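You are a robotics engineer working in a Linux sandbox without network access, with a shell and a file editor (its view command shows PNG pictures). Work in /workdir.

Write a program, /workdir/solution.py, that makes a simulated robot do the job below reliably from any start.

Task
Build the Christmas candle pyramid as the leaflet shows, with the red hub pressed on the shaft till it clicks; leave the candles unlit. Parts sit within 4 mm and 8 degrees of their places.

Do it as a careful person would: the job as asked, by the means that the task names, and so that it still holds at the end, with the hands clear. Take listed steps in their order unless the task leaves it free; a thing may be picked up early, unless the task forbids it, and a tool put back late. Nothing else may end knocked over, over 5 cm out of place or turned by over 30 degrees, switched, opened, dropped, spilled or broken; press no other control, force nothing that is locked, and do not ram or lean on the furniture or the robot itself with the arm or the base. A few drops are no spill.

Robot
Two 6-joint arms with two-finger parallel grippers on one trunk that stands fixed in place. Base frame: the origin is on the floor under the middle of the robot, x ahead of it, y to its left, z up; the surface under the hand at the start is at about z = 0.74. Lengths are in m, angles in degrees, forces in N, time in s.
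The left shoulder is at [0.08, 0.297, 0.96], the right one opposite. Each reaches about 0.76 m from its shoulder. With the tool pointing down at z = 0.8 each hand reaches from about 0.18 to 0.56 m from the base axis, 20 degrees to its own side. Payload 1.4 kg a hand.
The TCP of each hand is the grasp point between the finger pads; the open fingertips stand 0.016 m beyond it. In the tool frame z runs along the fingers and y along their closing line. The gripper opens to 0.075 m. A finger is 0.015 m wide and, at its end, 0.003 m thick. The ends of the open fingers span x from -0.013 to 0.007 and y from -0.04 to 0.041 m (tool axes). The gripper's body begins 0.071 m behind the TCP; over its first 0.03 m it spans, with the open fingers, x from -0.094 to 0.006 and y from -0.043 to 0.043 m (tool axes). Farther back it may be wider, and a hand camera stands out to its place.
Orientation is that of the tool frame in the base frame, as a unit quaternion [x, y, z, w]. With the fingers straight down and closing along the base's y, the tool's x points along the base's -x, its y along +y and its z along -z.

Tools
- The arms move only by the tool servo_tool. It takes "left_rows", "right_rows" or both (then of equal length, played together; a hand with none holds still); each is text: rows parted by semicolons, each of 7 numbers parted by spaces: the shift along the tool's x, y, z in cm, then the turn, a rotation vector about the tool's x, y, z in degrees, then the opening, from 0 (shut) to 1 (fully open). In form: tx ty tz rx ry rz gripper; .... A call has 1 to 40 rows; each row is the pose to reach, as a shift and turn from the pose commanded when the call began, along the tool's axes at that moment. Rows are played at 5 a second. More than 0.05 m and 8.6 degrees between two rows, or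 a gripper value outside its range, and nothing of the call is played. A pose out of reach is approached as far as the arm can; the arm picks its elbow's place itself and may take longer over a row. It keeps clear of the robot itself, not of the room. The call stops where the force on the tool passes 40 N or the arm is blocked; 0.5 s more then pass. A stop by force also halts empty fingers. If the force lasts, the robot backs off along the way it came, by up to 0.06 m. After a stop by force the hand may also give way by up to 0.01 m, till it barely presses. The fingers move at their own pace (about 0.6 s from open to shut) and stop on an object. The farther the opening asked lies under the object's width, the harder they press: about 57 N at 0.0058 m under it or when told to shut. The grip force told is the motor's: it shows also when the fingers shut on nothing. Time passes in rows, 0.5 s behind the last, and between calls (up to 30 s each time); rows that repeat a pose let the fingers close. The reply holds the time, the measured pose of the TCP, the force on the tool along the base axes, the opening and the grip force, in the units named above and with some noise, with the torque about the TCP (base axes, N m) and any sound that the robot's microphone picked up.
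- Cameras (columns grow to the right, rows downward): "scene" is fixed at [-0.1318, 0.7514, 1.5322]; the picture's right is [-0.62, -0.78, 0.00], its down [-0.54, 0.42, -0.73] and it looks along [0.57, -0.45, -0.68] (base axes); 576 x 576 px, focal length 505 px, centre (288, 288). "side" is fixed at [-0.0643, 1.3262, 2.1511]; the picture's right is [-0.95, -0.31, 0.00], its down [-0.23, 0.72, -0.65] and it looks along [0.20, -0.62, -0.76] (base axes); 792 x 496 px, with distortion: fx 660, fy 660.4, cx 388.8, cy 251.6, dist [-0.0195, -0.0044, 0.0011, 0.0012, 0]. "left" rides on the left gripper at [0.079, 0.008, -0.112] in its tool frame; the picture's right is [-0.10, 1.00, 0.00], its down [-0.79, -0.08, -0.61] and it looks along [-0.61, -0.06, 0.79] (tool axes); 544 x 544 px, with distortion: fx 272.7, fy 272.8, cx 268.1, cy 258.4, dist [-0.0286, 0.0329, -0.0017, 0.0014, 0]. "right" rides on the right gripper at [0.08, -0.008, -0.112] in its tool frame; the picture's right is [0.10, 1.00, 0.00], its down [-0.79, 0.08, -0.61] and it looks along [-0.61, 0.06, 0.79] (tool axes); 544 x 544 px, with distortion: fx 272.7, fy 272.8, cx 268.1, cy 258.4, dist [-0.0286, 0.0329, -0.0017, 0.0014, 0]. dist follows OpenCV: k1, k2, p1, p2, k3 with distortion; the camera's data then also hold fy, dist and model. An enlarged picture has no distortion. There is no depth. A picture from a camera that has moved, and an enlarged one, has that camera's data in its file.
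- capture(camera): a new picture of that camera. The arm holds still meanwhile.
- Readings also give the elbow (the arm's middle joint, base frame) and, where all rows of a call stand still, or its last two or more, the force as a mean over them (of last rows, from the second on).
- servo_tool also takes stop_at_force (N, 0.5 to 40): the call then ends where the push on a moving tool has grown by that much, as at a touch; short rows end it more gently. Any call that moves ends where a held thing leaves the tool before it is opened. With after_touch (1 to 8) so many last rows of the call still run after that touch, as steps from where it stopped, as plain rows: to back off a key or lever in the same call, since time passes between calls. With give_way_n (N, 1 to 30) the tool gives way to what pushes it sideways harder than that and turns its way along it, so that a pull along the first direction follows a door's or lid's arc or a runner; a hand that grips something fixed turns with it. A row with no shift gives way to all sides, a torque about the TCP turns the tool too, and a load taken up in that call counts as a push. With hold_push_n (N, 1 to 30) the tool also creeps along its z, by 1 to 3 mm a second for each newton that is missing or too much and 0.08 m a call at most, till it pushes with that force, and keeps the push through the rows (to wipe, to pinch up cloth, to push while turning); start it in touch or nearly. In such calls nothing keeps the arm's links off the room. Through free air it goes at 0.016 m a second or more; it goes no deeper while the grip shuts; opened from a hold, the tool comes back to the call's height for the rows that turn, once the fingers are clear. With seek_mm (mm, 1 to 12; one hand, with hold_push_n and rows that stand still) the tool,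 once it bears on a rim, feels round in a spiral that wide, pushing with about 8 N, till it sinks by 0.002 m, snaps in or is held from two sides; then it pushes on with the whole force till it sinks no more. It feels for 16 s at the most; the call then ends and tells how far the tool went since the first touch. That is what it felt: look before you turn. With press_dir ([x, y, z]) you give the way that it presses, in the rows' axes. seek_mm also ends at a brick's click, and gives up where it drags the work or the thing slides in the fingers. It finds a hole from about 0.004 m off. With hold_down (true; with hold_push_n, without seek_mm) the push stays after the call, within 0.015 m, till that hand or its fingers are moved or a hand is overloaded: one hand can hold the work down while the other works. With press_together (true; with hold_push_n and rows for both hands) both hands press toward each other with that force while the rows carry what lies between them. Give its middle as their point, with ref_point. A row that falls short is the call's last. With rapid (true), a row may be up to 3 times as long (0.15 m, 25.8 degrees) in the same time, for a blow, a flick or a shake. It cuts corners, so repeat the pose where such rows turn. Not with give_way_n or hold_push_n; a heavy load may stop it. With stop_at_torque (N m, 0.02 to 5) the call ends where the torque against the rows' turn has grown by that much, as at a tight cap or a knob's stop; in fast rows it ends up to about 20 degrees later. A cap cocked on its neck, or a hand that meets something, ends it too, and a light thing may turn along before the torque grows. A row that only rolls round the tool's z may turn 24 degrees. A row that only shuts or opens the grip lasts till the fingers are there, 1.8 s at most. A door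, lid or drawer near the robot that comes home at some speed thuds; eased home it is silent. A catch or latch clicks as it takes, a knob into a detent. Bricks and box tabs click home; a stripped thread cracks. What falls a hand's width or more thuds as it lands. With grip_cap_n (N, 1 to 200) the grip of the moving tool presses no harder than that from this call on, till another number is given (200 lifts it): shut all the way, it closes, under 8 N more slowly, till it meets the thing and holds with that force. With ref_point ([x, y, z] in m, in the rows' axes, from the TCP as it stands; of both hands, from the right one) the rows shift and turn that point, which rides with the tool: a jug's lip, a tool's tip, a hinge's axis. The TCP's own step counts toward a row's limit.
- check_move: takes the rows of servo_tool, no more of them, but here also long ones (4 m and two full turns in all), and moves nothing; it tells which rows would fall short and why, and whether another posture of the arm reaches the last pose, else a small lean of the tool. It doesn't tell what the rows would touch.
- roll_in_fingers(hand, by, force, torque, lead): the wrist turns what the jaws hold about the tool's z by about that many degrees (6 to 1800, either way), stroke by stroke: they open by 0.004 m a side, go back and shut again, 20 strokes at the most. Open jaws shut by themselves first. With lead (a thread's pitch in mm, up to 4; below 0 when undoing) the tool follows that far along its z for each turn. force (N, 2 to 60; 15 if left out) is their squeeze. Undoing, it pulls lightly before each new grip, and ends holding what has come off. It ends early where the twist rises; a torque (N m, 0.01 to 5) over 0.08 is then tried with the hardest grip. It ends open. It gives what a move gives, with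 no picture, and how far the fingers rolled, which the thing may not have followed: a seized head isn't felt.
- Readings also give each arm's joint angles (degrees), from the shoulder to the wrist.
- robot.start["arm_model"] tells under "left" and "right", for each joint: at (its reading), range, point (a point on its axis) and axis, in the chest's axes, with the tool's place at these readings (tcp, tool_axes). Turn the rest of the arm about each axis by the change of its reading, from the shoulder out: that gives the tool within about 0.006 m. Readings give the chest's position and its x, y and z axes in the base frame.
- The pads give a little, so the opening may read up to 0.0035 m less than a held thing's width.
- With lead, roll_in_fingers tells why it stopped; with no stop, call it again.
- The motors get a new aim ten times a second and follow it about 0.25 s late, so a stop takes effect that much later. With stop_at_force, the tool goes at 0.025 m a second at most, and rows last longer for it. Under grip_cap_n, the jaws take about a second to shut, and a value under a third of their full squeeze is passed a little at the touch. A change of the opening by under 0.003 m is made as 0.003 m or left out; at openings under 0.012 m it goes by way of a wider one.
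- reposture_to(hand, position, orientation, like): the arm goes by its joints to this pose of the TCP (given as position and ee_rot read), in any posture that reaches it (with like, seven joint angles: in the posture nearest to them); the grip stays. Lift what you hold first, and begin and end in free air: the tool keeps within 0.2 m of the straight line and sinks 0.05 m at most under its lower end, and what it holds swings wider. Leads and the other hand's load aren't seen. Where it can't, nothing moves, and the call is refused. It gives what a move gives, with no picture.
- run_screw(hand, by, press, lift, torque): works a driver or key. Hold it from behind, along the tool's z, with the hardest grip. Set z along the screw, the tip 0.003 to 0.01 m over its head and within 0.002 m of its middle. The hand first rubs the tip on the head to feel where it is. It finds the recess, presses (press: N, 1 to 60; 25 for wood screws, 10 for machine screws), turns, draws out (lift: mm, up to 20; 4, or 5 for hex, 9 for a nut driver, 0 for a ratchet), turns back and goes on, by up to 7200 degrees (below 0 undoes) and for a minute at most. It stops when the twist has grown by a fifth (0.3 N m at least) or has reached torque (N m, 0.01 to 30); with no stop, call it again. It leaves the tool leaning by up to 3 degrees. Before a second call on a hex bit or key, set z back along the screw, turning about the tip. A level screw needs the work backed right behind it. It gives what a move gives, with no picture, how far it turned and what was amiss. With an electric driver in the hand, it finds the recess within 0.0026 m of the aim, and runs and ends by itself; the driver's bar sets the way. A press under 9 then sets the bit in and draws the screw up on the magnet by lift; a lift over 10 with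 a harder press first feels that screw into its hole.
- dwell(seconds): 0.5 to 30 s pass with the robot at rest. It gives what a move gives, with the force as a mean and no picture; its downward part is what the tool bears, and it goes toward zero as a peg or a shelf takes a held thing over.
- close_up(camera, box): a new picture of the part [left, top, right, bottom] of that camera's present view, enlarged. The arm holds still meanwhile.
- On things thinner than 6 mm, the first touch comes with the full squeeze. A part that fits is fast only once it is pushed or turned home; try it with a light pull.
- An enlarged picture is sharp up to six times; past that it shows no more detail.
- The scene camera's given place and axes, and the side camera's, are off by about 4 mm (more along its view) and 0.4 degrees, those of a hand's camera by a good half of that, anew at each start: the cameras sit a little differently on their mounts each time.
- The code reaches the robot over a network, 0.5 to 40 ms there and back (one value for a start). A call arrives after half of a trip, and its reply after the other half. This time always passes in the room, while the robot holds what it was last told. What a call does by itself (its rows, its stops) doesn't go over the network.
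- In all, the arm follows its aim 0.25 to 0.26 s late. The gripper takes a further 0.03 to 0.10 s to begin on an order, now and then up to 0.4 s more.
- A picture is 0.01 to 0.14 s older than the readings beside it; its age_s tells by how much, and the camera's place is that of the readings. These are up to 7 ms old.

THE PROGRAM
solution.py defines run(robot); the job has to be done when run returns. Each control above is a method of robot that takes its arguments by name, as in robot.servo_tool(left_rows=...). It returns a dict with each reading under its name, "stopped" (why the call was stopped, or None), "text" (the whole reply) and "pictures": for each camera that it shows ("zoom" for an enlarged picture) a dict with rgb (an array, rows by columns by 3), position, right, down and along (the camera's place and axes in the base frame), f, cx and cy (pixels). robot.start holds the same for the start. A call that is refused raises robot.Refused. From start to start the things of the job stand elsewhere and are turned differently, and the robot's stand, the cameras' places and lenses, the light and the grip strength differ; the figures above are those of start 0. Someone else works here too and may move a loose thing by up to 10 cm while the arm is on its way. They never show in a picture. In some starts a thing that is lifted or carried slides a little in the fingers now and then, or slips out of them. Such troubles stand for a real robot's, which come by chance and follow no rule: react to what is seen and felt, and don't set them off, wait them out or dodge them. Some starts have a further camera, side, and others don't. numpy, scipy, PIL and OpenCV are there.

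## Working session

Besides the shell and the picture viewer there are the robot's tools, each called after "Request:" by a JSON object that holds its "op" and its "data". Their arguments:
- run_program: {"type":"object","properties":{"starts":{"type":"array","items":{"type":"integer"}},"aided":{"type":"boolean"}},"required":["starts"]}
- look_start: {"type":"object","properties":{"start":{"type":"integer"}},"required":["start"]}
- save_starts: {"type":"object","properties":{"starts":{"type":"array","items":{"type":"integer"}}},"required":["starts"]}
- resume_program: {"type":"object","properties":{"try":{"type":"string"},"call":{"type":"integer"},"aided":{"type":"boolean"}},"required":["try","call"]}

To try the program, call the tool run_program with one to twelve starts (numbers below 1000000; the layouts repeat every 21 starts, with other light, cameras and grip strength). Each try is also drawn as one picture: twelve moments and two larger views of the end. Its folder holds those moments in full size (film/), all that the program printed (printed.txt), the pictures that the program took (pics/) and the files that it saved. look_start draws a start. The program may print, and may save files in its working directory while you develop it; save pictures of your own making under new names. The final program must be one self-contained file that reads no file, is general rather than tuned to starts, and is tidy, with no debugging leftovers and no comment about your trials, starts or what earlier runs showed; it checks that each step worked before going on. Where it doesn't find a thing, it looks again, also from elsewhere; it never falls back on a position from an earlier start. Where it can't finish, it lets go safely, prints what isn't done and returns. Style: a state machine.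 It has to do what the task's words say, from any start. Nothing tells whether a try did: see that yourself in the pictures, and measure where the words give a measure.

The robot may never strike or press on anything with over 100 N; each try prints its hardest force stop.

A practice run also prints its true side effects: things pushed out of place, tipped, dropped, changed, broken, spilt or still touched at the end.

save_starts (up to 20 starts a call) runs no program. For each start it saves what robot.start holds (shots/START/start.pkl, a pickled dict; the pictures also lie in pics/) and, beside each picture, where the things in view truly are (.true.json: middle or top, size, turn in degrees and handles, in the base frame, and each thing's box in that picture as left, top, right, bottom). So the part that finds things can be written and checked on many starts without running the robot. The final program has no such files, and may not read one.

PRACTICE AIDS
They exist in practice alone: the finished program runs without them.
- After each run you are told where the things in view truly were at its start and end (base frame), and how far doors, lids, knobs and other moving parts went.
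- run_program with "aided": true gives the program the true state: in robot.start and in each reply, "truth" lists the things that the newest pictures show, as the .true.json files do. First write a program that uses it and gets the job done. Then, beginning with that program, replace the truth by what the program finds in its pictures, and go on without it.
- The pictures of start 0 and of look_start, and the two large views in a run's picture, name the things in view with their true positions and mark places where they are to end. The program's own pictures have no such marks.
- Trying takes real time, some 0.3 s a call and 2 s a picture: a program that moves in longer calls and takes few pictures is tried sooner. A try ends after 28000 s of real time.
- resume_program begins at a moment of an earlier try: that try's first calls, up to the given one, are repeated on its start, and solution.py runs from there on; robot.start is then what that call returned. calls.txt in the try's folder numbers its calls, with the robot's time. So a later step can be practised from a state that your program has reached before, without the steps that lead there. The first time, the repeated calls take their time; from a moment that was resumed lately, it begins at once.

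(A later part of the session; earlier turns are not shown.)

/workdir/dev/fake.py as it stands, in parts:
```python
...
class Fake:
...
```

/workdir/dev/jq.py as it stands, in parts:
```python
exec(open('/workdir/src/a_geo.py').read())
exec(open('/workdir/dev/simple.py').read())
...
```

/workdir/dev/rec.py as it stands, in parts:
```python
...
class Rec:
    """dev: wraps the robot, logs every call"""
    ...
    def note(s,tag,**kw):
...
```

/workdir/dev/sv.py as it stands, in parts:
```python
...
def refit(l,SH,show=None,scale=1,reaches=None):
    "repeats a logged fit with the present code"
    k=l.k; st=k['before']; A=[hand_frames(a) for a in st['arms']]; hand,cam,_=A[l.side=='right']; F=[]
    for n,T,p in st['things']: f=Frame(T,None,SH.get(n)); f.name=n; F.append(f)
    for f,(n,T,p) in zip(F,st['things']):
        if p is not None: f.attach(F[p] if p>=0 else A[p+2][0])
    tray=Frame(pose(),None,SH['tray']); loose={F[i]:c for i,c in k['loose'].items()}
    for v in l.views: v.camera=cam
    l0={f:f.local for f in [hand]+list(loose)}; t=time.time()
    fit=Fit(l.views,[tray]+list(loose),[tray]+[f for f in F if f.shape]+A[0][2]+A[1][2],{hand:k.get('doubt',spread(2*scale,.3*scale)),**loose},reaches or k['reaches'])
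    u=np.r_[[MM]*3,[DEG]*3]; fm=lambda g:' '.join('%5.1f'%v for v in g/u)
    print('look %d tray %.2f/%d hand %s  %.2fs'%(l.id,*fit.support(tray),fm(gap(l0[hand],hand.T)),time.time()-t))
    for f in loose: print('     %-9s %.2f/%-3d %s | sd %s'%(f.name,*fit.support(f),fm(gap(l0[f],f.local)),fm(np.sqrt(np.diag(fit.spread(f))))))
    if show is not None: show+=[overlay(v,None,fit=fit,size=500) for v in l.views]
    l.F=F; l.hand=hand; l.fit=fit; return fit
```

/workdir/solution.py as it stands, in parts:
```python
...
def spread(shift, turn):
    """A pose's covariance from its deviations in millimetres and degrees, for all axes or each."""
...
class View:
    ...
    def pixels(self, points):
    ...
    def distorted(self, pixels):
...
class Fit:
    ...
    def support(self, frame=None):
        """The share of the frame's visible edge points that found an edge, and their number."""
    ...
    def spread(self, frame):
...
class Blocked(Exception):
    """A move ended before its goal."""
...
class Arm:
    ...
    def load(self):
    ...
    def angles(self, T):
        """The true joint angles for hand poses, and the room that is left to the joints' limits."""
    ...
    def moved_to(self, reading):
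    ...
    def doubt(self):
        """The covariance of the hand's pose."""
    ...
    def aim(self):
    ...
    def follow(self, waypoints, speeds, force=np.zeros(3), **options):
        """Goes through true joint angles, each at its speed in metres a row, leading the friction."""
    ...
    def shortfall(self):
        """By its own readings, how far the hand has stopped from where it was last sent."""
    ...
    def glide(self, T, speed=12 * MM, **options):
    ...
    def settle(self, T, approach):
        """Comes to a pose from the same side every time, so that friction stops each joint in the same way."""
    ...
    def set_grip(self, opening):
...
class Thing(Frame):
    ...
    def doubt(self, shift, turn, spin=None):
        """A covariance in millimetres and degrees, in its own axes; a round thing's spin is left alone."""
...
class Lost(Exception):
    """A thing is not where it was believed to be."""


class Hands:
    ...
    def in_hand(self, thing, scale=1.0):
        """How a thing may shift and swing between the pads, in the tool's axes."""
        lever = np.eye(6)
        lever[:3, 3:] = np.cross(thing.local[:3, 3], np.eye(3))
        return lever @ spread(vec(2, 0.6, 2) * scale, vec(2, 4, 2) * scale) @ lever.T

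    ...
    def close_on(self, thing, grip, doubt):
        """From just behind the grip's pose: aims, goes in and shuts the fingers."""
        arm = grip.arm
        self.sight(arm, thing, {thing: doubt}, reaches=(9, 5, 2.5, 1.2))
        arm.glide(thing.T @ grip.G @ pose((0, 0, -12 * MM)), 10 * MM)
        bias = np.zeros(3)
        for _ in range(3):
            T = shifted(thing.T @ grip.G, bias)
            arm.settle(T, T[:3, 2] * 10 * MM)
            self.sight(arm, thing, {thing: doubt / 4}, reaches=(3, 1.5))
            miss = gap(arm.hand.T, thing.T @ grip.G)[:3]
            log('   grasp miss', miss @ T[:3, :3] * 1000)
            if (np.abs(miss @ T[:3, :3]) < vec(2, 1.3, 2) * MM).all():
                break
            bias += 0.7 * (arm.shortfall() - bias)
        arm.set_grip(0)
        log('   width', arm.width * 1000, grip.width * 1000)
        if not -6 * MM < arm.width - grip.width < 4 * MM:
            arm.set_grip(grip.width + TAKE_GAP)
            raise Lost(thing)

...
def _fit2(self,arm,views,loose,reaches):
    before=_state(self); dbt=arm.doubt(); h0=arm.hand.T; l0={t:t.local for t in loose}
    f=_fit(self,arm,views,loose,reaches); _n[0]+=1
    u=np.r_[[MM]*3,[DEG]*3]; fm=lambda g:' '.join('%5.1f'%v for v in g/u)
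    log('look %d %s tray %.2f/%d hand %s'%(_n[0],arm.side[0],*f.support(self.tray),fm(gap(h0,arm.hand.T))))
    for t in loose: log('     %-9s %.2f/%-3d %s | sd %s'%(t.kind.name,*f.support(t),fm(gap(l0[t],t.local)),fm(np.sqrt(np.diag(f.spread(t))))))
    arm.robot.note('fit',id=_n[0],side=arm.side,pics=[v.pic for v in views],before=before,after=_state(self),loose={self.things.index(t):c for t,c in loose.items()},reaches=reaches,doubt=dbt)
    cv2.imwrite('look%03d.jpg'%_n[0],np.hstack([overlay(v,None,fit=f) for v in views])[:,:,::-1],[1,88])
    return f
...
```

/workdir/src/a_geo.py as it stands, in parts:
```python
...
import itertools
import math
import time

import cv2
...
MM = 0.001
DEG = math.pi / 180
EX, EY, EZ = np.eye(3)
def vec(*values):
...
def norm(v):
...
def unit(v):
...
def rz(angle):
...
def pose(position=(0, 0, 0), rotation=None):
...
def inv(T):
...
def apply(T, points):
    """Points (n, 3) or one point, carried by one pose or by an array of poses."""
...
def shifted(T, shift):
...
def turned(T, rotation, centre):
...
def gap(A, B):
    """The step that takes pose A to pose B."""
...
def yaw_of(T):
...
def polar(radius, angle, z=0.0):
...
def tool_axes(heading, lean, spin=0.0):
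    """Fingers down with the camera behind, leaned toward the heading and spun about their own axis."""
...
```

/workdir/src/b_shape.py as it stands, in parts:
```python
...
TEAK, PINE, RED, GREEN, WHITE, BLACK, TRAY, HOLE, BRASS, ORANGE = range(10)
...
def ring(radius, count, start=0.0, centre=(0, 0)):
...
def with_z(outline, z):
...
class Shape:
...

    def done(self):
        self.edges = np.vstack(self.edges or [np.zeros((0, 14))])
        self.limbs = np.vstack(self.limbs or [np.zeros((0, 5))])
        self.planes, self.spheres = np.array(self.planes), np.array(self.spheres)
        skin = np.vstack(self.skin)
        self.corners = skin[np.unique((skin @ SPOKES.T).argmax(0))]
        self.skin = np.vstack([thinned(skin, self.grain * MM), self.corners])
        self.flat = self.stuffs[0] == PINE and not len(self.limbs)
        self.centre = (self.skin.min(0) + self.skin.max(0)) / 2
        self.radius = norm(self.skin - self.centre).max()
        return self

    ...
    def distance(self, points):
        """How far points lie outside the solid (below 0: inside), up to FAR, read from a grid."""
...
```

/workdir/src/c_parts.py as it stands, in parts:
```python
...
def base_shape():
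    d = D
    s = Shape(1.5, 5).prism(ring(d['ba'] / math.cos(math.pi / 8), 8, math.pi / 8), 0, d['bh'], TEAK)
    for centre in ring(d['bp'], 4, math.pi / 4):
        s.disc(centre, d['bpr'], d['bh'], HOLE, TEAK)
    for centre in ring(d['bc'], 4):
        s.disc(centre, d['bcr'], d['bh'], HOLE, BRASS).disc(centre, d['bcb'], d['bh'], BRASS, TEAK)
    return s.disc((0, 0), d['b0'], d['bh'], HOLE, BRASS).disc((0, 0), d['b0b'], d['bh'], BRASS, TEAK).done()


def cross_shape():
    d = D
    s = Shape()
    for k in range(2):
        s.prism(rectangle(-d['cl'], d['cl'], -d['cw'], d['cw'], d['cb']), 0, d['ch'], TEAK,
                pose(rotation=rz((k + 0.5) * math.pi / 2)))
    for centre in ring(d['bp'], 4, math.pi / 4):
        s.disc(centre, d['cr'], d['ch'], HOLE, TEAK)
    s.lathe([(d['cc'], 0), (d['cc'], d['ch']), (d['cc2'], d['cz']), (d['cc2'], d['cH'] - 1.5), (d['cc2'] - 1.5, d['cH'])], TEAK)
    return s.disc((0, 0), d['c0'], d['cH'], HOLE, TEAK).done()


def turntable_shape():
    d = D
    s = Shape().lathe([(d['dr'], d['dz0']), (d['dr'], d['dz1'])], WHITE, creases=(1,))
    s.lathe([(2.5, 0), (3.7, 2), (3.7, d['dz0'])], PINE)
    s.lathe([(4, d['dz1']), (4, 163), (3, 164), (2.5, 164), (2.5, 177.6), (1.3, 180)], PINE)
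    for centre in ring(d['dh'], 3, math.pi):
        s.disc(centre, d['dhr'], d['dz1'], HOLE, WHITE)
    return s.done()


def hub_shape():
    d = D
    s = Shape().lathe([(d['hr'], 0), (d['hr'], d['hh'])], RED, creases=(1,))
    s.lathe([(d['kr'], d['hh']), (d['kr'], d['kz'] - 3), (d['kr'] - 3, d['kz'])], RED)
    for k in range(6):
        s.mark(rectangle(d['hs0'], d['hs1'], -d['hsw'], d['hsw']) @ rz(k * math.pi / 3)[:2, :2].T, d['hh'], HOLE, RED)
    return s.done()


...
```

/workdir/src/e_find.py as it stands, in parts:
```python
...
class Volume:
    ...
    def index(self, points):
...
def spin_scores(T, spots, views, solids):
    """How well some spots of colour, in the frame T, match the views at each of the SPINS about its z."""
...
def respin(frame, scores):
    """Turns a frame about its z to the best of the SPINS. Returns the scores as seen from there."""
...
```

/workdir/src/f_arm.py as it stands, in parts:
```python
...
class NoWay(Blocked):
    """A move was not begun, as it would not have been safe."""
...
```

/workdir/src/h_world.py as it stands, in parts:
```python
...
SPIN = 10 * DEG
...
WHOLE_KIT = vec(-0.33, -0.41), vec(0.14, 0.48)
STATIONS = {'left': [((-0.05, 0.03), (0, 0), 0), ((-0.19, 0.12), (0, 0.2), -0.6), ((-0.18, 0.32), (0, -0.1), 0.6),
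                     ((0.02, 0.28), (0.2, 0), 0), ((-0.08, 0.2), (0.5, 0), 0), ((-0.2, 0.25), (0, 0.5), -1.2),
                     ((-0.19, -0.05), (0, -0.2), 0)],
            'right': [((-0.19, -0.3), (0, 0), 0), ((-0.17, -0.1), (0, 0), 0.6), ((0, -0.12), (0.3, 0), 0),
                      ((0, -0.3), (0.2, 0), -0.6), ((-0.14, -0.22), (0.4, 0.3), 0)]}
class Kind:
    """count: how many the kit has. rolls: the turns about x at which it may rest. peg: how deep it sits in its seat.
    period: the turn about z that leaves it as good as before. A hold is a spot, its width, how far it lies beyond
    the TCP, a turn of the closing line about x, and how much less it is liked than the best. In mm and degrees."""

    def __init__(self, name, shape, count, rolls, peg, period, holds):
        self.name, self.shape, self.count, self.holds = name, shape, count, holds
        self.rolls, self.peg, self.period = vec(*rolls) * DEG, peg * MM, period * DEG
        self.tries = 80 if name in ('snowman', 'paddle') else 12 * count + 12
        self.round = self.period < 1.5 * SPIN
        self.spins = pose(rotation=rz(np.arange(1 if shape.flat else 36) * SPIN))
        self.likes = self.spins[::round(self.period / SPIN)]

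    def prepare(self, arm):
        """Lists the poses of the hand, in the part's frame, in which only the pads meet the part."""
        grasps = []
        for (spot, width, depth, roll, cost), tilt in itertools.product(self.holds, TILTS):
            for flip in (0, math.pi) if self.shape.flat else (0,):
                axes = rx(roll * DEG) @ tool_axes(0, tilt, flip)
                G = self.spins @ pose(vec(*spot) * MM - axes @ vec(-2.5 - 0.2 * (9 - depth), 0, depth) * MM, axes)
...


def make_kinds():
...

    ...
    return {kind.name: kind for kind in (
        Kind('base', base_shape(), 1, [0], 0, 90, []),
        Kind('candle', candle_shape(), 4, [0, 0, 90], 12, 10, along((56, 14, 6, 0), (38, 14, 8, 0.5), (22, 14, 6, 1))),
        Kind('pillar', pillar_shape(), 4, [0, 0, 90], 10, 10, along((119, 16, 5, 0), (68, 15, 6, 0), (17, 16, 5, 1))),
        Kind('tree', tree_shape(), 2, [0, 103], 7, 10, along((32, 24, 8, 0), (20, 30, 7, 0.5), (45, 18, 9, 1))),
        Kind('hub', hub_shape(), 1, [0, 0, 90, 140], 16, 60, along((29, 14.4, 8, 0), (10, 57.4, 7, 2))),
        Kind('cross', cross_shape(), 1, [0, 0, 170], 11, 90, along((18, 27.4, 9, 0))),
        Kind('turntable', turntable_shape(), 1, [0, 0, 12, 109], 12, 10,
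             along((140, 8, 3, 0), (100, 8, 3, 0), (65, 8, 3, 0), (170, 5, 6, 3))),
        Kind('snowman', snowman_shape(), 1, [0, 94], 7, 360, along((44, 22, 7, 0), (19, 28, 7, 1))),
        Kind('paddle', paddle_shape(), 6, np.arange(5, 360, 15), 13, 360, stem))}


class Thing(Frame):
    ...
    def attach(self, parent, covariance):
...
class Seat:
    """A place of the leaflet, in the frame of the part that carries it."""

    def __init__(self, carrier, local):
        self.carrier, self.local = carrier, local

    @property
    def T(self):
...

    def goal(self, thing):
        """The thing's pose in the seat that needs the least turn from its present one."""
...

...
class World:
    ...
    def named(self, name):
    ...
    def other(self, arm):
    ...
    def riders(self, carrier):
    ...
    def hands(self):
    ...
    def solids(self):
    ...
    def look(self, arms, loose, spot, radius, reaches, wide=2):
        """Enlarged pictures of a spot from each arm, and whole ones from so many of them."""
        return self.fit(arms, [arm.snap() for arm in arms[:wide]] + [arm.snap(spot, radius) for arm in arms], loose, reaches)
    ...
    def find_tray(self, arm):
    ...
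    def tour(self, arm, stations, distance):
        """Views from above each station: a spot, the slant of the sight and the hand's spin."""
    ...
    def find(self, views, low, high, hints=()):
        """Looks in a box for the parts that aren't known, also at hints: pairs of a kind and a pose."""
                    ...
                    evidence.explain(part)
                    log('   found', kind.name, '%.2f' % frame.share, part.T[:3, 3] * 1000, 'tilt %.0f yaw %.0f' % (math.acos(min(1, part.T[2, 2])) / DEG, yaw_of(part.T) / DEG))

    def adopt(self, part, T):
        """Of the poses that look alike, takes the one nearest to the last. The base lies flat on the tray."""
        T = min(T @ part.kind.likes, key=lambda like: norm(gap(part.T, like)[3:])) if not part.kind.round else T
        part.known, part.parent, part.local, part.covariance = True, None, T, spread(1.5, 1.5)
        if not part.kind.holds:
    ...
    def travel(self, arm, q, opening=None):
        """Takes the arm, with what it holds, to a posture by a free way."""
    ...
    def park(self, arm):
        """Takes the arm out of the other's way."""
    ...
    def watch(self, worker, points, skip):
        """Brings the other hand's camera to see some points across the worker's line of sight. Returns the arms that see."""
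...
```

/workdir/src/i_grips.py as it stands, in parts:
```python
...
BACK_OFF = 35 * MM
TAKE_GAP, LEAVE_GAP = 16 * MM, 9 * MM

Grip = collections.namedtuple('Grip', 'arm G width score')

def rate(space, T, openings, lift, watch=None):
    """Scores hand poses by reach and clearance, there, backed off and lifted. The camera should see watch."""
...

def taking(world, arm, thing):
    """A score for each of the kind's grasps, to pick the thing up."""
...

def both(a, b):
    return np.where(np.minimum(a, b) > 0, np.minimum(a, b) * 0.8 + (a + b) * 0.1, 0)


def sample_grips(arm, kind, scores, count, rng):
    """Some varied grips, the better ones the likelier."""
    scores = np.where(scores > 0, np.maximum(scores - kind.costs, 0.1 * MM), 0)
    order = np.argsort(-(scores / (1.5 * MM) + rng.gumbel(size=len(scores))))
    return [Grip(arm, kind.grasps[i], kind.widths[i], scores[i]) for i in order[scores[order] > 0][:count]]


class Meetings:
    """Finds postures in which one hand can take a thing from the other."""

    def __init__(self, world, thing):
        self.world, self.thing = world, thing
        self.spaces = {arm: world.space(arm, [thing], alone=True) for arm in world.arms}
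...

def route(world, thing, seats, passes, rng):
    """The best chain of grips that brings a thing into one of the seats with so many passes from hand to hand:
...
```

```bash
cd /workdir; python3 - <<'E'
s=open('src/i_grips.py').read()
a=s.index("def taking("); b=s.index("def sample_grips(")
s=s[:a]+'''def both(a, b):
    return np.where(np.minimum(a, b) > 0, np.minimum(a, b) * 0.8 + (a + b) * 0.1, 0)


def less(scores, costs):
    return np.where(scores > 0, np.maximum(scores - costs, 0.1 * MM), 0)


def buried(world, thing):
    """Whether lifting the thing would lift another."""
    skins = [apply(other.T, other.shape.skin) for other in world.things if other is not thing and other not in thing.chain()]
    points = apply(inv(shifted(np.array([thing.T] * 3), np.outer((10, 18, 26), EZ) * MM)), np.vstack(skins))
    return thing.shape.distance(points).min() < -0.5 * MM


'''+s[b:]
s=s.replace("    scores = np.where(scores > 0, np.maximum(scores - kind.costs, 0.1 * MM), 0)\n    order","    scores = less(scores, kind.costs)\n    order")
a=s.index("def route(")
s=s[:a]+'''Route = collections.namedtuple('Route', 'score thing grips posture turn')


class Router:
    """Finds the grips that bring one of some like things into one of some seats.
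    The seats come round to the hand if the pivot, which carries them, is first turned."""

    def __init__(self, world, things, seats, pivot):
        self.world, self.things, self.seats, self.pivot = world, things, seats, pivot
        self.kind, self.holder = things[0].kind, world.holder(things[0])
        self.taking, self.leaving = functools.cache(self.taking), functools.cache(self.leaving)

    def taking(self, arm, thing):
        """A score for each of the kind's grasps, to pick the thing up."""
        kind = self.kind
        return rate(self.world.space(arm, [thing], alone=True), thing.T @ kind.grasps, kind.widths + TAKE_GAP, 25 * MM)

    def placing(self, arm, G, widths, turn):
        """Scores for grasps at each of the seats."""
        before = self.pivot.local
        self.pivot.local = before @ pose(rotation=rz(turn))
        space = self.world.space(arm, self.things if len(self.things) == 1 else [], alone=True)
        scores = np.array([rate(space, seat.T @ G, widths + LEAVE_GAP, seat.depth + 15 * MM, seat.T[:3, 3]) for seat in self.seats])
        self.pivot.local = before
        return less(scores, (1.5 + abs(turn)) * MM if turn else 0)

    def leaving(self, arm, turn):
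        """A score for each of the kind's grasps, to put the thing into the best of the seats."""
        kind = self.kind
        alike = self.placing(arm, kind.grasps, kind.widths, turn).max(0).reshape(-1, len(kind.likes), len(kind.spins) // len(kind.likes))
        return np.broadcast_to(alike.max(1, keepdims=True), alike.shape).ravel()

    def seating(self, turn):
        """For the thing in the hand: the best score, its seat and the hand's pose there."""
        G = self.kind.likes @ inv(self.holder.held.local)
        scores = self.placing(self.holder, G, np.full(len(G), self.holder.width), turn)
        k, i = np.unravel_index((scores * self.world.rng.uniform(0.97, 1, scores.shape)).argmax(), scores.shape)
        return scores[k, i], self.seats[k], self.seats[k].T @ G[i]

    def direct(self, turns):
        """The best route in one hand."""
        if self.holder:
            return max((Route(self.seating(turn)[0], self.holder.held, [], None, turn) for turn in turns), key=SCORE)
        best = NO_ROUTE
        for arm, thing, turn in itertools.product(self.world.arms, self.things, turns):
            if self.taking(arm, thing).any():
                scores = less(both(self.taking(arm, thing), self.leaving(arm, turn)), self.kind.costs)
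                i = (scores * self.world.rng.uniform(0.95 if not thing.failures else 0.6, 1, len(scores))).argmax()
                grip = Grip(arm, self.kind.grasps[i], self.kind.widths[i], scores[i])
                best = max(best, Route(scores[i], thing, [grip], None, turn), key=SCORE)
        return best

    def passing(self, passes, turns):
        """The best route with so many passes from hand to hand. Its posture is the giver's at the first."""
        world, kind, holder, best = self.world, self.kind, self.holder, NO_ROUTE
        for thing, first in itertools.product(self.things, [holder] if holder else world.arms):
            if best.score > GOOD or not (holder or self.taking(first, thing).any()):
                continue
            meetings, last = Meetings(world, thing), world.other(first) if passes % 2 else first
            ends = np.array([self.leaving(last, turn) for turn in turns])
            givers = ([Grip(first, inv(thing.local), first.width, 13 * MM, None)] if holder else
                      sample_grips(first, kind, self.taking(first, thing), 12, world.rng))
            takers = sample_grips(last, kind, ends.max(0), 150 if holder and passes == 1 else 16, world.rng)
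            middles = sample_grips(world.other(first), kind, np.full(len(kind.grasps), 13 * MM), 150, world.rng)
            known = {}
            for chain in sorted(itertools.product(givers, *[middles] * (passes - 1), takers), key=lambda chain: -min(map(SCORE, chain))):
                score = min(map(SCORE, chain))
                if best.score and score <= best.score + 0.7 * MM:
                    break
                for a, b in zip(chain, chain[1:]):
                    if score > best.score:
                        if (id(a), id(b)) not in known:
                            known[id(a), id(b)] = meetings.find(a, b)
                        score = min(score, known[id(a), id(b)][0])
                if score > best.score:
                    best = Route(score, thing, chain, known[id(chain[0]), id(chain[1])][1], turns[ends[:, chain[-1].index].argmax()])
        return best

    def best(self, turns):
        """The simplest route that is good, or else the best."""
        best = NO_ROUTE
        for passes, some in itertools.product((0, 1, 2), ([0.0], turns)):
            if len(some) and best.score < GOOD - passes * MM:
                best = max(best, self.passing(passes, some) if passes else self.direct(some), key=SCORE)
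        return best


def steering(carrier, turn, shift):
    """The motion that turns a carrier about its upright axis and shifts it."""
    return shifted(turned(pose(), rz(turn), carrier.T[:3, 3]), shift)


def stroke(world, handle, carrier, turn, shift):
    """The grip on a handle that takes a free hand farthest through such a motion, and the share that it does."""
    kind, best = handle.kind, (0, 0, None)
    count = math.ceil(max(abs(turn) / SPIN, norm(shift) / (10 * MM)))
    T = handle.T @ kind.grasps
    costs = kind.costs + kind.grasps[:, 2, 3] * 0.05 * np.any(shift)
    for arm in [arm for arm in world.arms if not arm.held]:
        scores = rate(world.space(arm, [handle], alone=True), T, kind.widths + TAKE_GAP, 0)
        space = world.space(arm, world.riders(carrier), alone=True)
        for k in range(1, count + 1):
            i = np.flatnonzero(scores > 3 * MM)
            if len(i):
                moved = steering(carrier, turn * k / count, shift * k / count) @ T[i]
                scores[i] = np.minimum(scores[i], rate(space, moved, kind.widths[i] + LEAVE_GAP, 0))
                j = np.argmax(np.where(scores > 3 * MM, scores * world.rng.uniform(0.9, 1, len(scores)) - costs, -1))
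                if scores[j] > 3 * MM and (k / count, scores[j] - costs[j]) > best[:2]:
                    best = k / count, scores[j] - costs[j], Grip(arm, kind.grasps[j], kind.widths[j], scores[j], j)
    return best[2], best[0]
'''
s=s.replace("Grip = collections.namedtuple('Grip', 'arm G width score')","GOOD = 4.5 * MM\nSCORE = operator.attrgetter('score')\nGrip = collections.namedtuple('Grip', 'arm G width score index')\nRoute = collections.namedtuple('Route', 'score thing grips posture turn')\nNO_ROUTE = Route(0, None, [], None, 0)")
s=s.replace("Route = collections.namedtuple('Route', 'score thing grips posture turn')\n\n\nclass Router","class Router")
s=s.replace("Grip(arm, kind.grasps[i], kind.widths[i], scores[i]) for i in order","Grip(arm, kind.grasps[i], kind.widths[i], scores[i], i) for i in order")
s=s.replace("grip = Grip(arm, self.kind.grasps[i], self.kind.widths[i], scores[i])","grip = Grip(arm, self.kind.grasps[i], self.kind.widths[i], scores[i], i)")
open('src/i_grips.py','w').write(s)
s=open('src/a_geo.py').read()
s=s.replace("import math\n","import math\nimport operator\n")
open('src/a_geo.py','w').write(s)
s=open('src/h_world.py').read()
s=s.replace('''    """A place of the leaflet, in the frame of the part that carries it."""

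    def __init__(self, carrier, local):
        self.carrier, self.local = carrier, local
''','''    """A place of the leaflet, in the frame of the part that carries it, and how far a part sinks into it."""

    def __init__(self, carrier, local, depth):
        self.carrier, self.local, self.depth = carrier, local, depth
''')
s=s.replace(''' peg: how deep it sits in its seat.
    period''','''
    period''').replace("count, rolls, peg, period, holds):","count, rolls, period, holds):").replace("self.rolls, self.peg, self.period = vec(*rolls) * DEG, peg * MM, period * DEG","self.rolls, self.period = vec(*rolls) * DEG, period * DEG")
for a,b in (("[0], 0, 90","[0], 90"),("[0, 0, 90], 12, 10","[0, 0, 90], 10"),("[0, 0, 90], 10, 10","[0, 0, 90], 10"),("103], 7, 10","103], 10"),("140], 16, 60","140], 60"),("170], 11, 90","170], 90"),("109], 12, 10","109], 10"),("94], 7, 360","94], 360"),("15), 13, 360","15), 360")):
    assert a in s,a; s=s.replace(a,b)
s=s.replace('''        T = min(T @ part.kind.likes, key=lambda like: norm(gap(part.T, like)[3:])) if not part.kind.round else T
''','''        likes = T @ pose(rotation=rz(np.arange(part.shape.symmetry) * 2 * math.pi / part.shape.symmetry))
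        T = min(likes, key=lambda like: norm(gap(part.T, like)[3:]))
''')
open('src/h_world.py','w').write(s)
s=open('src/b_shape.py').read()
s=s.replace("    def done(self):\n","    def done(self, symmetry=1):\n        self.symmetry = symmetry\n")
open('src/b_shape.py','w').write(s)
s=open('src/c_parts.py').read()
s=s.replace("BRASS, TEAK).done()","BRASS, TEAK).done(4)").replace("d['cH'], HOLE, TEAK).done()","d['cH'], HOLE, TEAK).done(4)").replace("HOLE, WHITE)\n    return s.done()","HOLE, WHITE)\n    return s.done(3)").replace("HOLE, RED)\n    return s.done()","HOLE, RED)\n    return s.done(6)")
open('src/c_parts.py','w').write(s)
E
cat > src/j_hands.py <<'E'


# ---------------------------------------------------------------------------------------------
# Handling: each step is aimed and checked through the hands' cameras.
# ---------------------------------------------------------------------------------------------

HOVER = 3 * MM


class Lost(Exception):
    """A thing is not where it was believed to be."""


def resting(scale):
    """How a thing may slide and turn on what it lies on."""
    return spread(vec(1, 1, 0.2) * scale, vec(0.15, 0.15, 1) * scale)


def in_hand(thing, scale):
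    """How a thing may shift and swing between the pads, in the tool's axes."""
    lever = np.eye(6)
    lever[:3, 3:] = np.cross(thing.local[:3, 3], np.eye(3))
    return lever @ spread(vec(2, 0.5, 2) * scale, vec(1.5, 4, 1.5) * scale) @ lever.T


def play(thing, scale):
    """How a thing may have moved, and each of the parts that carry it."""
    noises = {}
    for part in thing.chain():
        if isinstance(part, Thing):
            if part.parent is None:
                noises[part] = resting(scale) if part.kind.holds else spread(vec(1, 1, 0) * scale, vec(0, 0, 0.6) * scale)
            elif isinstance(part.parent, Thing):
                noises[part] = spread(vec(0.3, 0.3, 0.15) * scale, vec(0.6, 0.6, 2) * scale)
            else:
                noises[part] = in_hand(part, scale / 2)
    return noises


class Hands:
    def __init__(self, world):
        self.world = world

    def sight(self, eyes, things, scale, reaches, spot=None, wide=2):
        """Measures things, and what carries them. Raises Lost for one that isn't there."""
        loose = {part: noise for thing in things for part, noise in play(thing, scale).items()}
        before = {part: (part.local, part.covariance) for part in loose}
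        fit = self.world.look(eyes, loose, *spot or (things[0].middle, things[0].shape.radius * 1.15 + 5 * MM), reaches, wide)
        for thing in things:
            share, count = fit.support(thing)
            if share < 0.42 or count < 20:
                for part in loose:
                    part.local, part.covariance = before[part]
                raise Lost(thing)
        return fit

    def face(self, thing, fit):
        """Finds out which way the snowman faces."""
        if thing.kind.name == 'snowman':
            scores = spin_scores(thing.T, thing.shape.spots, fit.views, self.world.solids())
            thing.facing = respin(thing, thing.facing + scores)
            log('   facing', '%.1f' % thing.facing.max(), '%.1f' % thing.facing[20:-20].max(), 'yaw %.0f' % (yaw_of(thing.T) / DEG))

    def close_on(self, thing, grip):
        """Goes to just behind the grip's pose, aims, goes in and shuts the fingers."""
        arm, bias = grip.arm, np.zeros(3)
        self.world.travel(arm, arm.angles(thing.T @ grip.G @ pose((0, 0, -BACK_OFF)))[0], grip.width + TAKE_GAP)
        self.sight([arm], [thing], 2, (9, 5, 2.5, 1.2))
        arm.glide(thing.T @ grip.G @ pose((0, 0, -12 * MM)), 10 * MM)
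        for _ in range(4):
            T = shifted(thing.T @ grip.G, bias)
            arm.settle(T, T[:3, 2] * 10 * MM)
            self.sight([arm], [thing], 0.5, (4, 2, 1.2))
            miss = gap(arm.hand.T, thing.T @ grip.G)[:3]
            log('   grasp miss', miss @ T[:3, :3] * 1000)
            if (np.abs(miss @ T[:3, :3]) < vec(2, 1.3, 2) * MM).all():
                break
            bias += 0.7 * (arm.shortfall() - bias)
        arm.set_grip(0)
        log('   width', arm.width * 1000, grip.width * 1000)
        if not -5 * MM < arm.width - grip.width < 3 * MM:
            arm.set_grip(grip.width + TAKE_GAP)
            raise Lost(thing)

    def hold(self, arm, thing):
        thing.attach(arm.hand, spread(0.5, 0.5))
        arm.held, thing.seat = thing, None

    def open(self, arm):
        arm.held = None
        arm.set_grip(arm.width + LEAVE_GAP + 2 * MM)

    def back_off(self, arm):
        arm.glide(arm.hand.T @ pose((0, 0, -BACK_OFF)), 8 * MM)

    def take(self, thing, grip):
        arm = grip.arm
        self.world.park(self.world.other(arm))
        self.close_on(thing, grip)
        self.hold(arm, thing)
        arm.glide(shifted(arm.hand.T, EZ * 25 * MM), 6 * MM)
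        self.face(thing, self.sight([arm], [thing], 2, (7, 4, 2, 1.2)))

    def hand_over(self, thing, grip, posture):
        world, taker = self.world, grip.arm
        giver = world.other(taker)
        world.park(taker)
        world.travel(giver, posture)
        self.sight([giver], [thing], 2, (7, 4, 2, 1.2))
        self.close_on(thing, grip)
        self.hold(taker, thing)
        self.open(giver)
        self.back_off(giver)
        self.face(thing, self.sight([taker], [thing], 2, (7, 4, 2, 1.2)))
        world.park(giver)

    def insert(self, eyes, seat):
        """Lines the held thing up over a seat and lowers it in. Returns the bias of the arm's aim."""
        arm, thing, bias = eyes[0], eyes[0].held, np.zeros(3)

        def over(height):
            return shifted(seat.goal(thing), EZ * height + bias) @ inv(thing.local)

        def miss(scale, reaches, wide=1):
            spot = (seat.T[:3, 3] + EZ * seat.depth + thing.middle) / 2, max(50 * MM, 0.85 * thing.shape.radius)
            self.sight(eyes, [thing, seat.carrier], scale, reaches, spot, wide)
            return seat.miss(thing)

        miss(2, (8, 4, 2, 1.2), 2)
        for attempt in range(12):
            arm.settle(over(seat.depth + HOVER), -EZ * 8 * MM)
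            off = miss(0.5, (3, 1.5, 1))
            log('   hover', off[:3] * 1000 + EZ * seat.depth * 1000, off[3:] / DEG, 'short', arm.shortfall() * 1000)
            if norm(off[:2]) > (0.7 + 0.05 * attempt) * MM or -off[2] < seat.depth - 3 * MM and attempt == 0:
                bias += 0.7 * (arm.shortfall() - bias)
                continue
            arm.glide(over(seat.depth - 5.5 * MM), 3 * MM)
            arm.strain = 0.5
            off = miss(0.5, (4, 2, 1))
            arm.strain = 0
            log('   entered', off[:3] * 1000 + EZ * seat.depth * 1000, off[3:] / DEG, 'short', arm.shortfall() * 1000, arm.force)
            if -off[2] < seat.depth - 2 * MM:
                break
        else:
            raise Blocked('it does not go in')
        arm.glide(over(0), 4 * MM, force=-EZ * 2)
        arm.strain = 0.7
        off = miss(0.7, (4, 2, 1.2))
        arm.strain = 0
        log('   down', off[:3] * 1000, off[3:] / DEG, 'short', arm.shortfall() * 1000, arm.force)
        return off

    def put(self, arm, seat, T, guide=None):
        """Brings the held thing over its seat, where the hand's pose will be T, and into it.
        A thing that has to be threaded on something first goes by way of that guide."""
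        world, thing, first = self.world, arm.held, guide or seat
        world.park(world.other(arm))
        mouth = first.T[:3, 3] + EZ * first.depth
        world.travel(arm, arm.angles(shifted(T, mouth + EZ * 15 * MM - seat.T[:3, 3]))[0])
        eyes = world.watch(arm, mouth + np.vstack([with_z(ring(12 * MM, 4), z * MM) for z in (2, 20)]), [thing])
        log('   eyes', len(eyes), [unit(mouth - eye.camera.T[:3, 3]) for eye in eyes], norm(mouth - eyes[-1].camera.T[:3, 3]))
        if guide:
            self.insert(eyes, guide)
        if norm(self.insert(eyes, seat)[:3]) > 4.5 * MM:
            raise Blocked('it does not go home')
        arm.glide(arm.hand.T, 4 * MM)
        thing.attach(seat.carrier, spread(0.8, 1.5))
        thing.seat = seat
        self.open(arm)
        self.back_off(arm)
        self.face(thing, self.sight(eyes, [thing], 1.5, (5, 2.5, 1.2)))
        off = seat.miss(thing)
        log('   final', off[:3] * 1000, off[3:] / DEG, 'at', thing.local[:3, 3] * 1000)

    def steer(self, handle, carrier, grip, turn, shift):
        """Turns and shifts a carrier by a part that sits on it."""
        arm = grip.arm
        self.world.park(self.world.other(arm))
        self.close_on(handle, grip)
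        start, parent = arm.hand.T, carrier.parent
        shares = np.linspace(0, 1, 2 + int(max(abs(turn) / (5 * DEG), norm(shift) / (5 * MM))))[1:]
        q = arm.angles(np.array([steering(carrier, turn * share, shift * share) @ start for share in shares]))[0]
        try:
            arm.follow(q, 8 * MM)
        finally:
            motion = arm.hand.T @ inv(start)
            drift = (apply(motion, handle.T[:3, 3]) - handle.T[:3, 3]) * (1, 1, 0)
            T = steering(carrier, yaw_of(motion), drift * (parent is None)) @ carrier.T
            carrier.local = T if parent is None else inv(parent.T) @ T
        log('   steered', yaw_of(motion) / DEG, drift * 1000, arm.force)
        self.open(arm)
        self.back_off(arm)
        self.sight([arm], [carrier], 3, (12, 7, 3.5, 1.5))
E
cat > src/k_job.py <<'E'


# ---------------------------------------------------------------------------------------------
# The job as a state machine. Each state is a method that returns the next state.
# ---------------------------------------------------------------------------------------------

Step = collections.namedtuple('Step', 'name seats pivot')


class Job:
    def __init__(self, robot):
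        self.robot, self.world = robot, World(robot)
        self.hands = Hands(self.world)
        self.base, self.turntable, self.cross, self.hub = (self.world.named(name)[0] for name in ('base', 'turntable', 'cross', 'hub'))
        base, turntable = self.base, self.turntable

        def seats(carrier, radius, angles, z, depth):
            return [Seat(carrier, pose(polar(radius * MM, angle * DEG, z * MM), rz(angle * DEG)), depth * MM) for angle in angles]

        self.steps = [Step('turntable', seats(base, 0, [0], 6, 12), None),
                      Step('snowman', seats(turntable, 35, [180], 14.7, 7), turntable),
                      Step('tree', seats(turntable, 35, [60, -60], 14.7, 7), turntable),
                      Step('pillar', seats(base, 73.5, [45, -45, 135, -135], 8, 10), None),
                      Step('cross', seats(base, 0, [0], 134, 11), None),
                      Step('candle', seats(base, 85, [0, 90, -90, 180], 6, 12), base),
                      Step('hub', seats(turntable, 0, [30], 164, 16), turntable),
                      Step('paddle', seats(self.hub, 19, range(0, 360, 60), 6, 13), turntable)]
        self.step = self.route = self.trouble = self.motion = None
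        self.troubles = 0

    def run(self, state=None):
        state = state or self.survey
        while state:
            log('==', state.__name__, 'call', self.robot.n)
            try:
                state = state()
            except (Blocked, Lost, self.robot.Refused) as trouble:
                log('!! trouble', repr(trouble), trouble.args[0].kind.name if isinstance(trouble, Lost) else '')
                self.trouble, self.troubles = trouble, self.troubles + 1
                state = self.recover if self.troubles < MOST_TROUBLES else None

    def free_seats(self, step):
        return [seat for seat in step.seats if not any(part.seat is seat for part in self.world.parts)]

    # ----- finding the parts

    def survey(self):
        world, views = self.world, []
        left, right = world.arms
        if not world.things:
            right.glide(right.stand @ pose((0.27, -0.22, 1.02), tool_axes(0, 0)), 30 * MM)
        for arm in world.arms:
            if arm.gain is None:
                if arm is right:
                    right.anchor = left.stand @ pose(right.root)
                    right.moved_to(right.reading)
                world.find_tray(arm)
            views += world.tour(arm, STATIONS[arm.side], 0.35)
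        for _ in range(3):
            if len(world.things) < len(world.parts):
                world.find(views, *WHOLE_KIT)
        if len(world.things) < len(world.parts):
            raise NoWay('some parts are not in sight')
        return self.choose

    # ----- the leaflet's steps

    def choose(self):
        """Takes up the first step that isn't done."""
        if len(self.world.things) < len(self.world.parts):
            return self.survey
        self.step = next((step for step in self.steps if self.free_seats(step)), None)
        if self.step is None:
            return self.finish
        if self.step.name != 'turntable' and not any(pillar.seat for pillar in self.world.named('pillar')):
            shift = self.base_shift()
            if norm(shift) > 9 * MM:
                self.motion = self.base, 0.0, shift
                return self.steer
        return self.plan

    def base_shift(self):
        return np.zeros(3)

    def router(self):
        world, step = self.world, self.step
        things = [thing for thing in world.named(step.name) if not thing.seat]
        things = [thing for thing in things if world.holder(thing)] or [thing for thing in things if not buried(world, thing)] or things
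        seats = self.free_seats(step)
        if step.name in ('pillar', 'tree'):
            farthest = max(seat.T[0, 3] for seat in seats)
            seats = [seat for seat in seats if seat.T[0, 3] > farthest - 40 * MM]
        return Router(world, things, seats, step.pivot or self.base)

    def plan(self):
        t0 = time.time()  # dev
        span = 90 if self.step.pivot is self.base else 180
        turns = [turn * DEG for turn in range(15 - span, span, 15) if turn and self.step.pivot and not (self.step.name == 'hub' and abs(turn) > 30)]
        self.route = route = self.router().best(turns)
        log('   route', self.step.name, '%.1f' % (route.score * 1000), [(g.arm.side, round(math.acos(-g.G[2, 2]) / DEG), np.round(apply(g.G, (-.003, 0, .006)) * 1000)) for g in route.grips], 'turn %.0f' % (route.turn / DEG), '%.1fs' % (time.time() - t0))
        if not route.score:
            raise NoWay('no grip brings the %s to its place' % self.step.name)
        if route.turn:
            self.motion = self.step.pivot, route.turn, np.zeros(3)
            return self.steer
        return self.take if not self.world.holder(route.thing) else self.hand_over if route.grips else self.put

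    def steer(self):
        """Turns the rotor or the base, or shifts the base, stroke by stroke."""
        carrier, turn, shift = self.motion
        handle = self.cross if carrier is self.base and turn else self.hub if self.hub.seat else self.turntable
        grip, share = stroke(self.world, handle, carrier, turn, shift)
        if not grip:
            raise NoWay('the %s cannot be moved' % carrier.kind.name)
        log('   stroke', carrier.kind.name, grip.arm.side, 'lean %.0f' % (math.acos(-grip.G[2, 2]) / DEG), 'z %.0f' % (grip.G[2, 3] * 1000), '%.0f' % (turn / DEG), shift * 1000, 'share %.2f' % share, '%.1f' % (grip.score * 1000))
        before = carrier.T
        self.hands.steer(handle, carrier, grip, turn * share, shift * share)
        moved = gap(before, carrier.T)
        log('   moved', moved[:3] * 1000, moved[3:] / DEG)
        self.motion = carrier, turn and turn - moved[5], shift * (1 - share)
        return self.steer if abs(self.motion[1]) > 8 * DEG or share < 1 and np.any(shift) else self.choose

    def take(self):
        self.hands.take(self.route.thing, self.route.grips[0])
        return self.plan

    def hand_over(self):
        self.hands.hand_over(self.route.thing, self.route.grips[1], self.route.posture)
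        return self.plan

    def put(self):
        thing, guide = self.route.thing, None
        arm = self.world.holder(thing)
        score, seat, T = self.router().seating(0.0)
        log('   put', arm.side, 'lean %.0f' % (math.acos(-T[2, 2]) / DEG), seat.T[:3, 3] * 1000, '%.1f' % (score * 1000))
        if thing is self.cross:
            shaft = pose(apply(self.turntable.T, EZ * 155 * MM), seat.T[:3, :3])
            guide = Seat(self.turntable, inv(self.turntable.T) @ shaft, 25 * MM)
        self.hands.put(arm, seat, T, guide)
        return self.choose

    # ----- troubles

    def recover(self):
        return None

    def finish(self):
        for arm in self.world.arms:
            self.world.park(arm)


MOST_TROUBLES = 30


def run(robot):
    Job(robot).run()
E
cat > dev/hook.py <<'E'
# ---- dev hooks
import pickle as _pk
_n=[0]
def _state(w):
    ps=w.parts
    return dict(things=[(t.kind.name if t.known else '?',t.T,ps.index(t.parent) if t.parent in ps else ([a.hand for a in w.arms].index(t.parent)-2 if t.parent else None)) for t in ps],
                arms=[dict(T=a.hand.T,cam=a.camera.local,width=a.width,stand=a.stand,state=a.state,cmd=a.aim(),read=a.reading,force=a.force,gain=a.gain) for a in w.arms])
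def overlay(view,frames,solids=None,scale=1,fit=None,size=None):
    if size: scale=size/view.rgb.shape[1]
    im=cv2.resize(view.rgb,None,fx=scale,fy=scale,interpolation=cv2.INTER_CUBIC if scale>=1 else cv2.INTER_AREA)
    for o,sup in zip(fit.outlines,np.split(getattr(fit,'marks',np.zeros(0)),np.cumsum([len(o) for o in fit.outlines])[:-1])):
        if o.view is view:
            px=view.distorted(view.pixels(o.points())[0])*scale
            for p,s in zip(px,sup): cv2.circle(im,tuple(np.int32((p-.5)*16)),10,(0,255,0) if s>.25 else (255,0,255),-1,cv2.LINE_AA,4)
    return im
_fit=World.fit
def _fit2(self,arms,views,loose,reaches):
    before=_state(self); dbt=[a.doubt() for a in arms]; h0=[a.hand.T for a in arms]; l0={t:t.local for t in loose}; cov={self.parts.index(t):t.covariance+c for t,c in loose.items()}
    f=_fit(self,arms,views,loose,reaches); _n[0]+=1
    u=np.r_[[MM]*3,[DEG]*3]; fm=lambda g:' '.join('%5.1f'%v for v in g/u)
    log('     look %d tray %.2f/%d'%(_n[0],*f.support(self.tray)),' '.join('| %s %s m%.0f'%(a.side[0],fm(gap(h,a.hand.T)),gap(h,a.hand.T)@np.linalg.solve(d,gap(h,a.hand.T))) for a,h,d in zip(arms,h0,dbt)))
    for t in loose: log('       %-9s %.2f/%-3d %s | sd %s'%(t.kind.name,*f.support(t),fm(gap(l0[t],t.local)),fm(np.sqrt(np.diag(f.spread(t))))))
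    arms[0].robot.note('fit',id=_n[0],sides=[a.side for a in arms],pics=[(v.pic,v.side) for v in views],before=before,after=_state(self),loose=cov,reaches=reaches,doubt=dbt)
    cv2.imwrite('look%03d.jpg'%_n[0],np.hstack([overlay(v,None,fit=f) for v in views])[:,:,::-1],[1,80])
    return f
World.fit=_fit2
_snap=Arm.snap
def _snap2(self,*a):
    v=_snap(self,*a); v.pic=self.robot.k; v.side=self.side; return v
Arm.snap=_snap2
_logf=open('dev.txt','w')
def log(*a):
    print(*a,file=_logf); _logf.flush()
np.set_printoptions(precision=2,suppress=True,linewidth=190)
_ARM='anchor state covariance command reading play mount lens grip gain due width'.split()
def checkpoint(job):
    w=job.world; ps=w.parts; S=[s for st in job.steps for s in st.seats]; fr=ps+[a.hand for a in w.arms]
    return dict(parts=[dict(local=t.local,covariance=t.covariance,known=t.known,facing=t.facing,parent=fr.index(t.parent) if t.parent else None,seat=S.index(t.seat) if t.seat else None) for t in ps],
        arms=[dict({k:({q:v for q,v in a.lens.items() if q!='rgb'} if k=='lens' else getattr(a,k,None)) for k in _ARM},cam=a.camera.local,held=ps.index(a.held) if a.held else None) for a in w.arms],
        job={k:v for k,v in vars(job).items() if isinstance(v,(bool,int,float,np.ndarray)) and k!='troubles'},n=job.robot.n)
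def restore(job,c,reply=None):
    w=job.world; ps=w.parts; S=[s for st in job.steps for s in st.seats]; fr=ps+[a.hand for a in w.arms]
    for t,d in zip(ps,c['parts']):
        vars(t).update(d); t.parent=None if d['parent'] is None else fr[d['parent']]; t.seat=None if d['seat'] is None else S[d['seat']]
    for a,d in zip(w.arms,c['arms']):
        for k in _ARM: setattr(a,k,d[k])
        a.lens=dict(a.lens,rgb=np.zeros((544,544,3),np.uint8)); a.camera.local=d['cam']; a.stalk.local=pose(d['cam'][:3,3]); a.held=None if d['held'] is None else ps[d['held']]
        a.moved_to(a.reading)
        for finger,sign in zip(a.fingers,(1,-1)): finger.local=pose((0,sign*a.width/2,0))
    vars(job).update(c['job'])
_choose=Job.choose
def choose(self):
    _pk.dump(checkpoint(self),open('ck%04d.pkl'%self.robot.n,'wb'))
    st=next((s for s in self.steps if self.free_seats(s)),None)
    if st and st.name==STOP_AT: return None
    return _choose(self)
Job.choose=choose
STOP_AT=None; RESUME=None
def run(robot):
    robot=Rec(robot)
    if RESUME:
        import base64; c=_pk.loads(base64.b64decode(RESUME)); robot.start=dict(robot.start,pictures=c['pictures']); robot.n=c['n']
    job=Job(robot)
    if RESUME: restore(job,c)
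    try: job.run(job.choose if RESUME else None)
    finally: _pk.dump(checkpoint(job),open('end.pkl','wb'))
    print('seated',sum(t.seat is not None for t in job.world.parts),'troubles',job.troubles,'calls',robot.n)
E
cat > dev/mk.sh <<'E'
#!/bin/bash
# dev build: sources, hooks and extra lines; mk.sh [-s STOP] [-r RUN CALL] [files]
cd /workdir; X=""
while [[ $1 == -* ]]; do case $1 in
 -s) X+="STOP_AT='$2'"$'\n'; shift 2;;
 -r) X+=$(python3 - <<P
import pickle,base64,glob
c=pickle.load(open(glob.glob('runs/$2*/ck%04d.pkl'%$3)[0],'rb')); c['pictures']={s:dict(a['lens']) for s,a in zip(('left','right'),c['arms'])}
print('RESUME=%r'%base64.b64encode(pickle.dumps(c)))
P
)$'\n'; shift 3;;
esac; done
(cat src/*.py dev/rec.py dev/hook.py; echo "$X"; cat /dev/null "$@") > solution.py; python3 -m py_compile solution.py
E
dev/mk.sh -s turntable; python3 - <<'E'
import os,time; os.makedirs('/workdir/tmp/dry',exist_ok=True); os.chdir('/workdir/tmp/dry'); import sys; sys.path.insert(0,'/workdir/dev')
from fake import Fake
g={}; exec(compile(open('/workdir/solution.py').read(),'solution.py','exec'),g); t=time.time(); j=g['Job'](g['Rec'](Fake(0))); print(time.time()-t,{k:len(v.grasps) for k,v in j.world.kinds.items() if v.holds})
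E
```

```text
0.42777276039123535 {'candle': 3240, 'pillar': 2448, 'tree': 3240, 'hub': 1368, 'cross': 288, 'turntable': 2412, 'snowman': 2160, 'paddle': 338}
```

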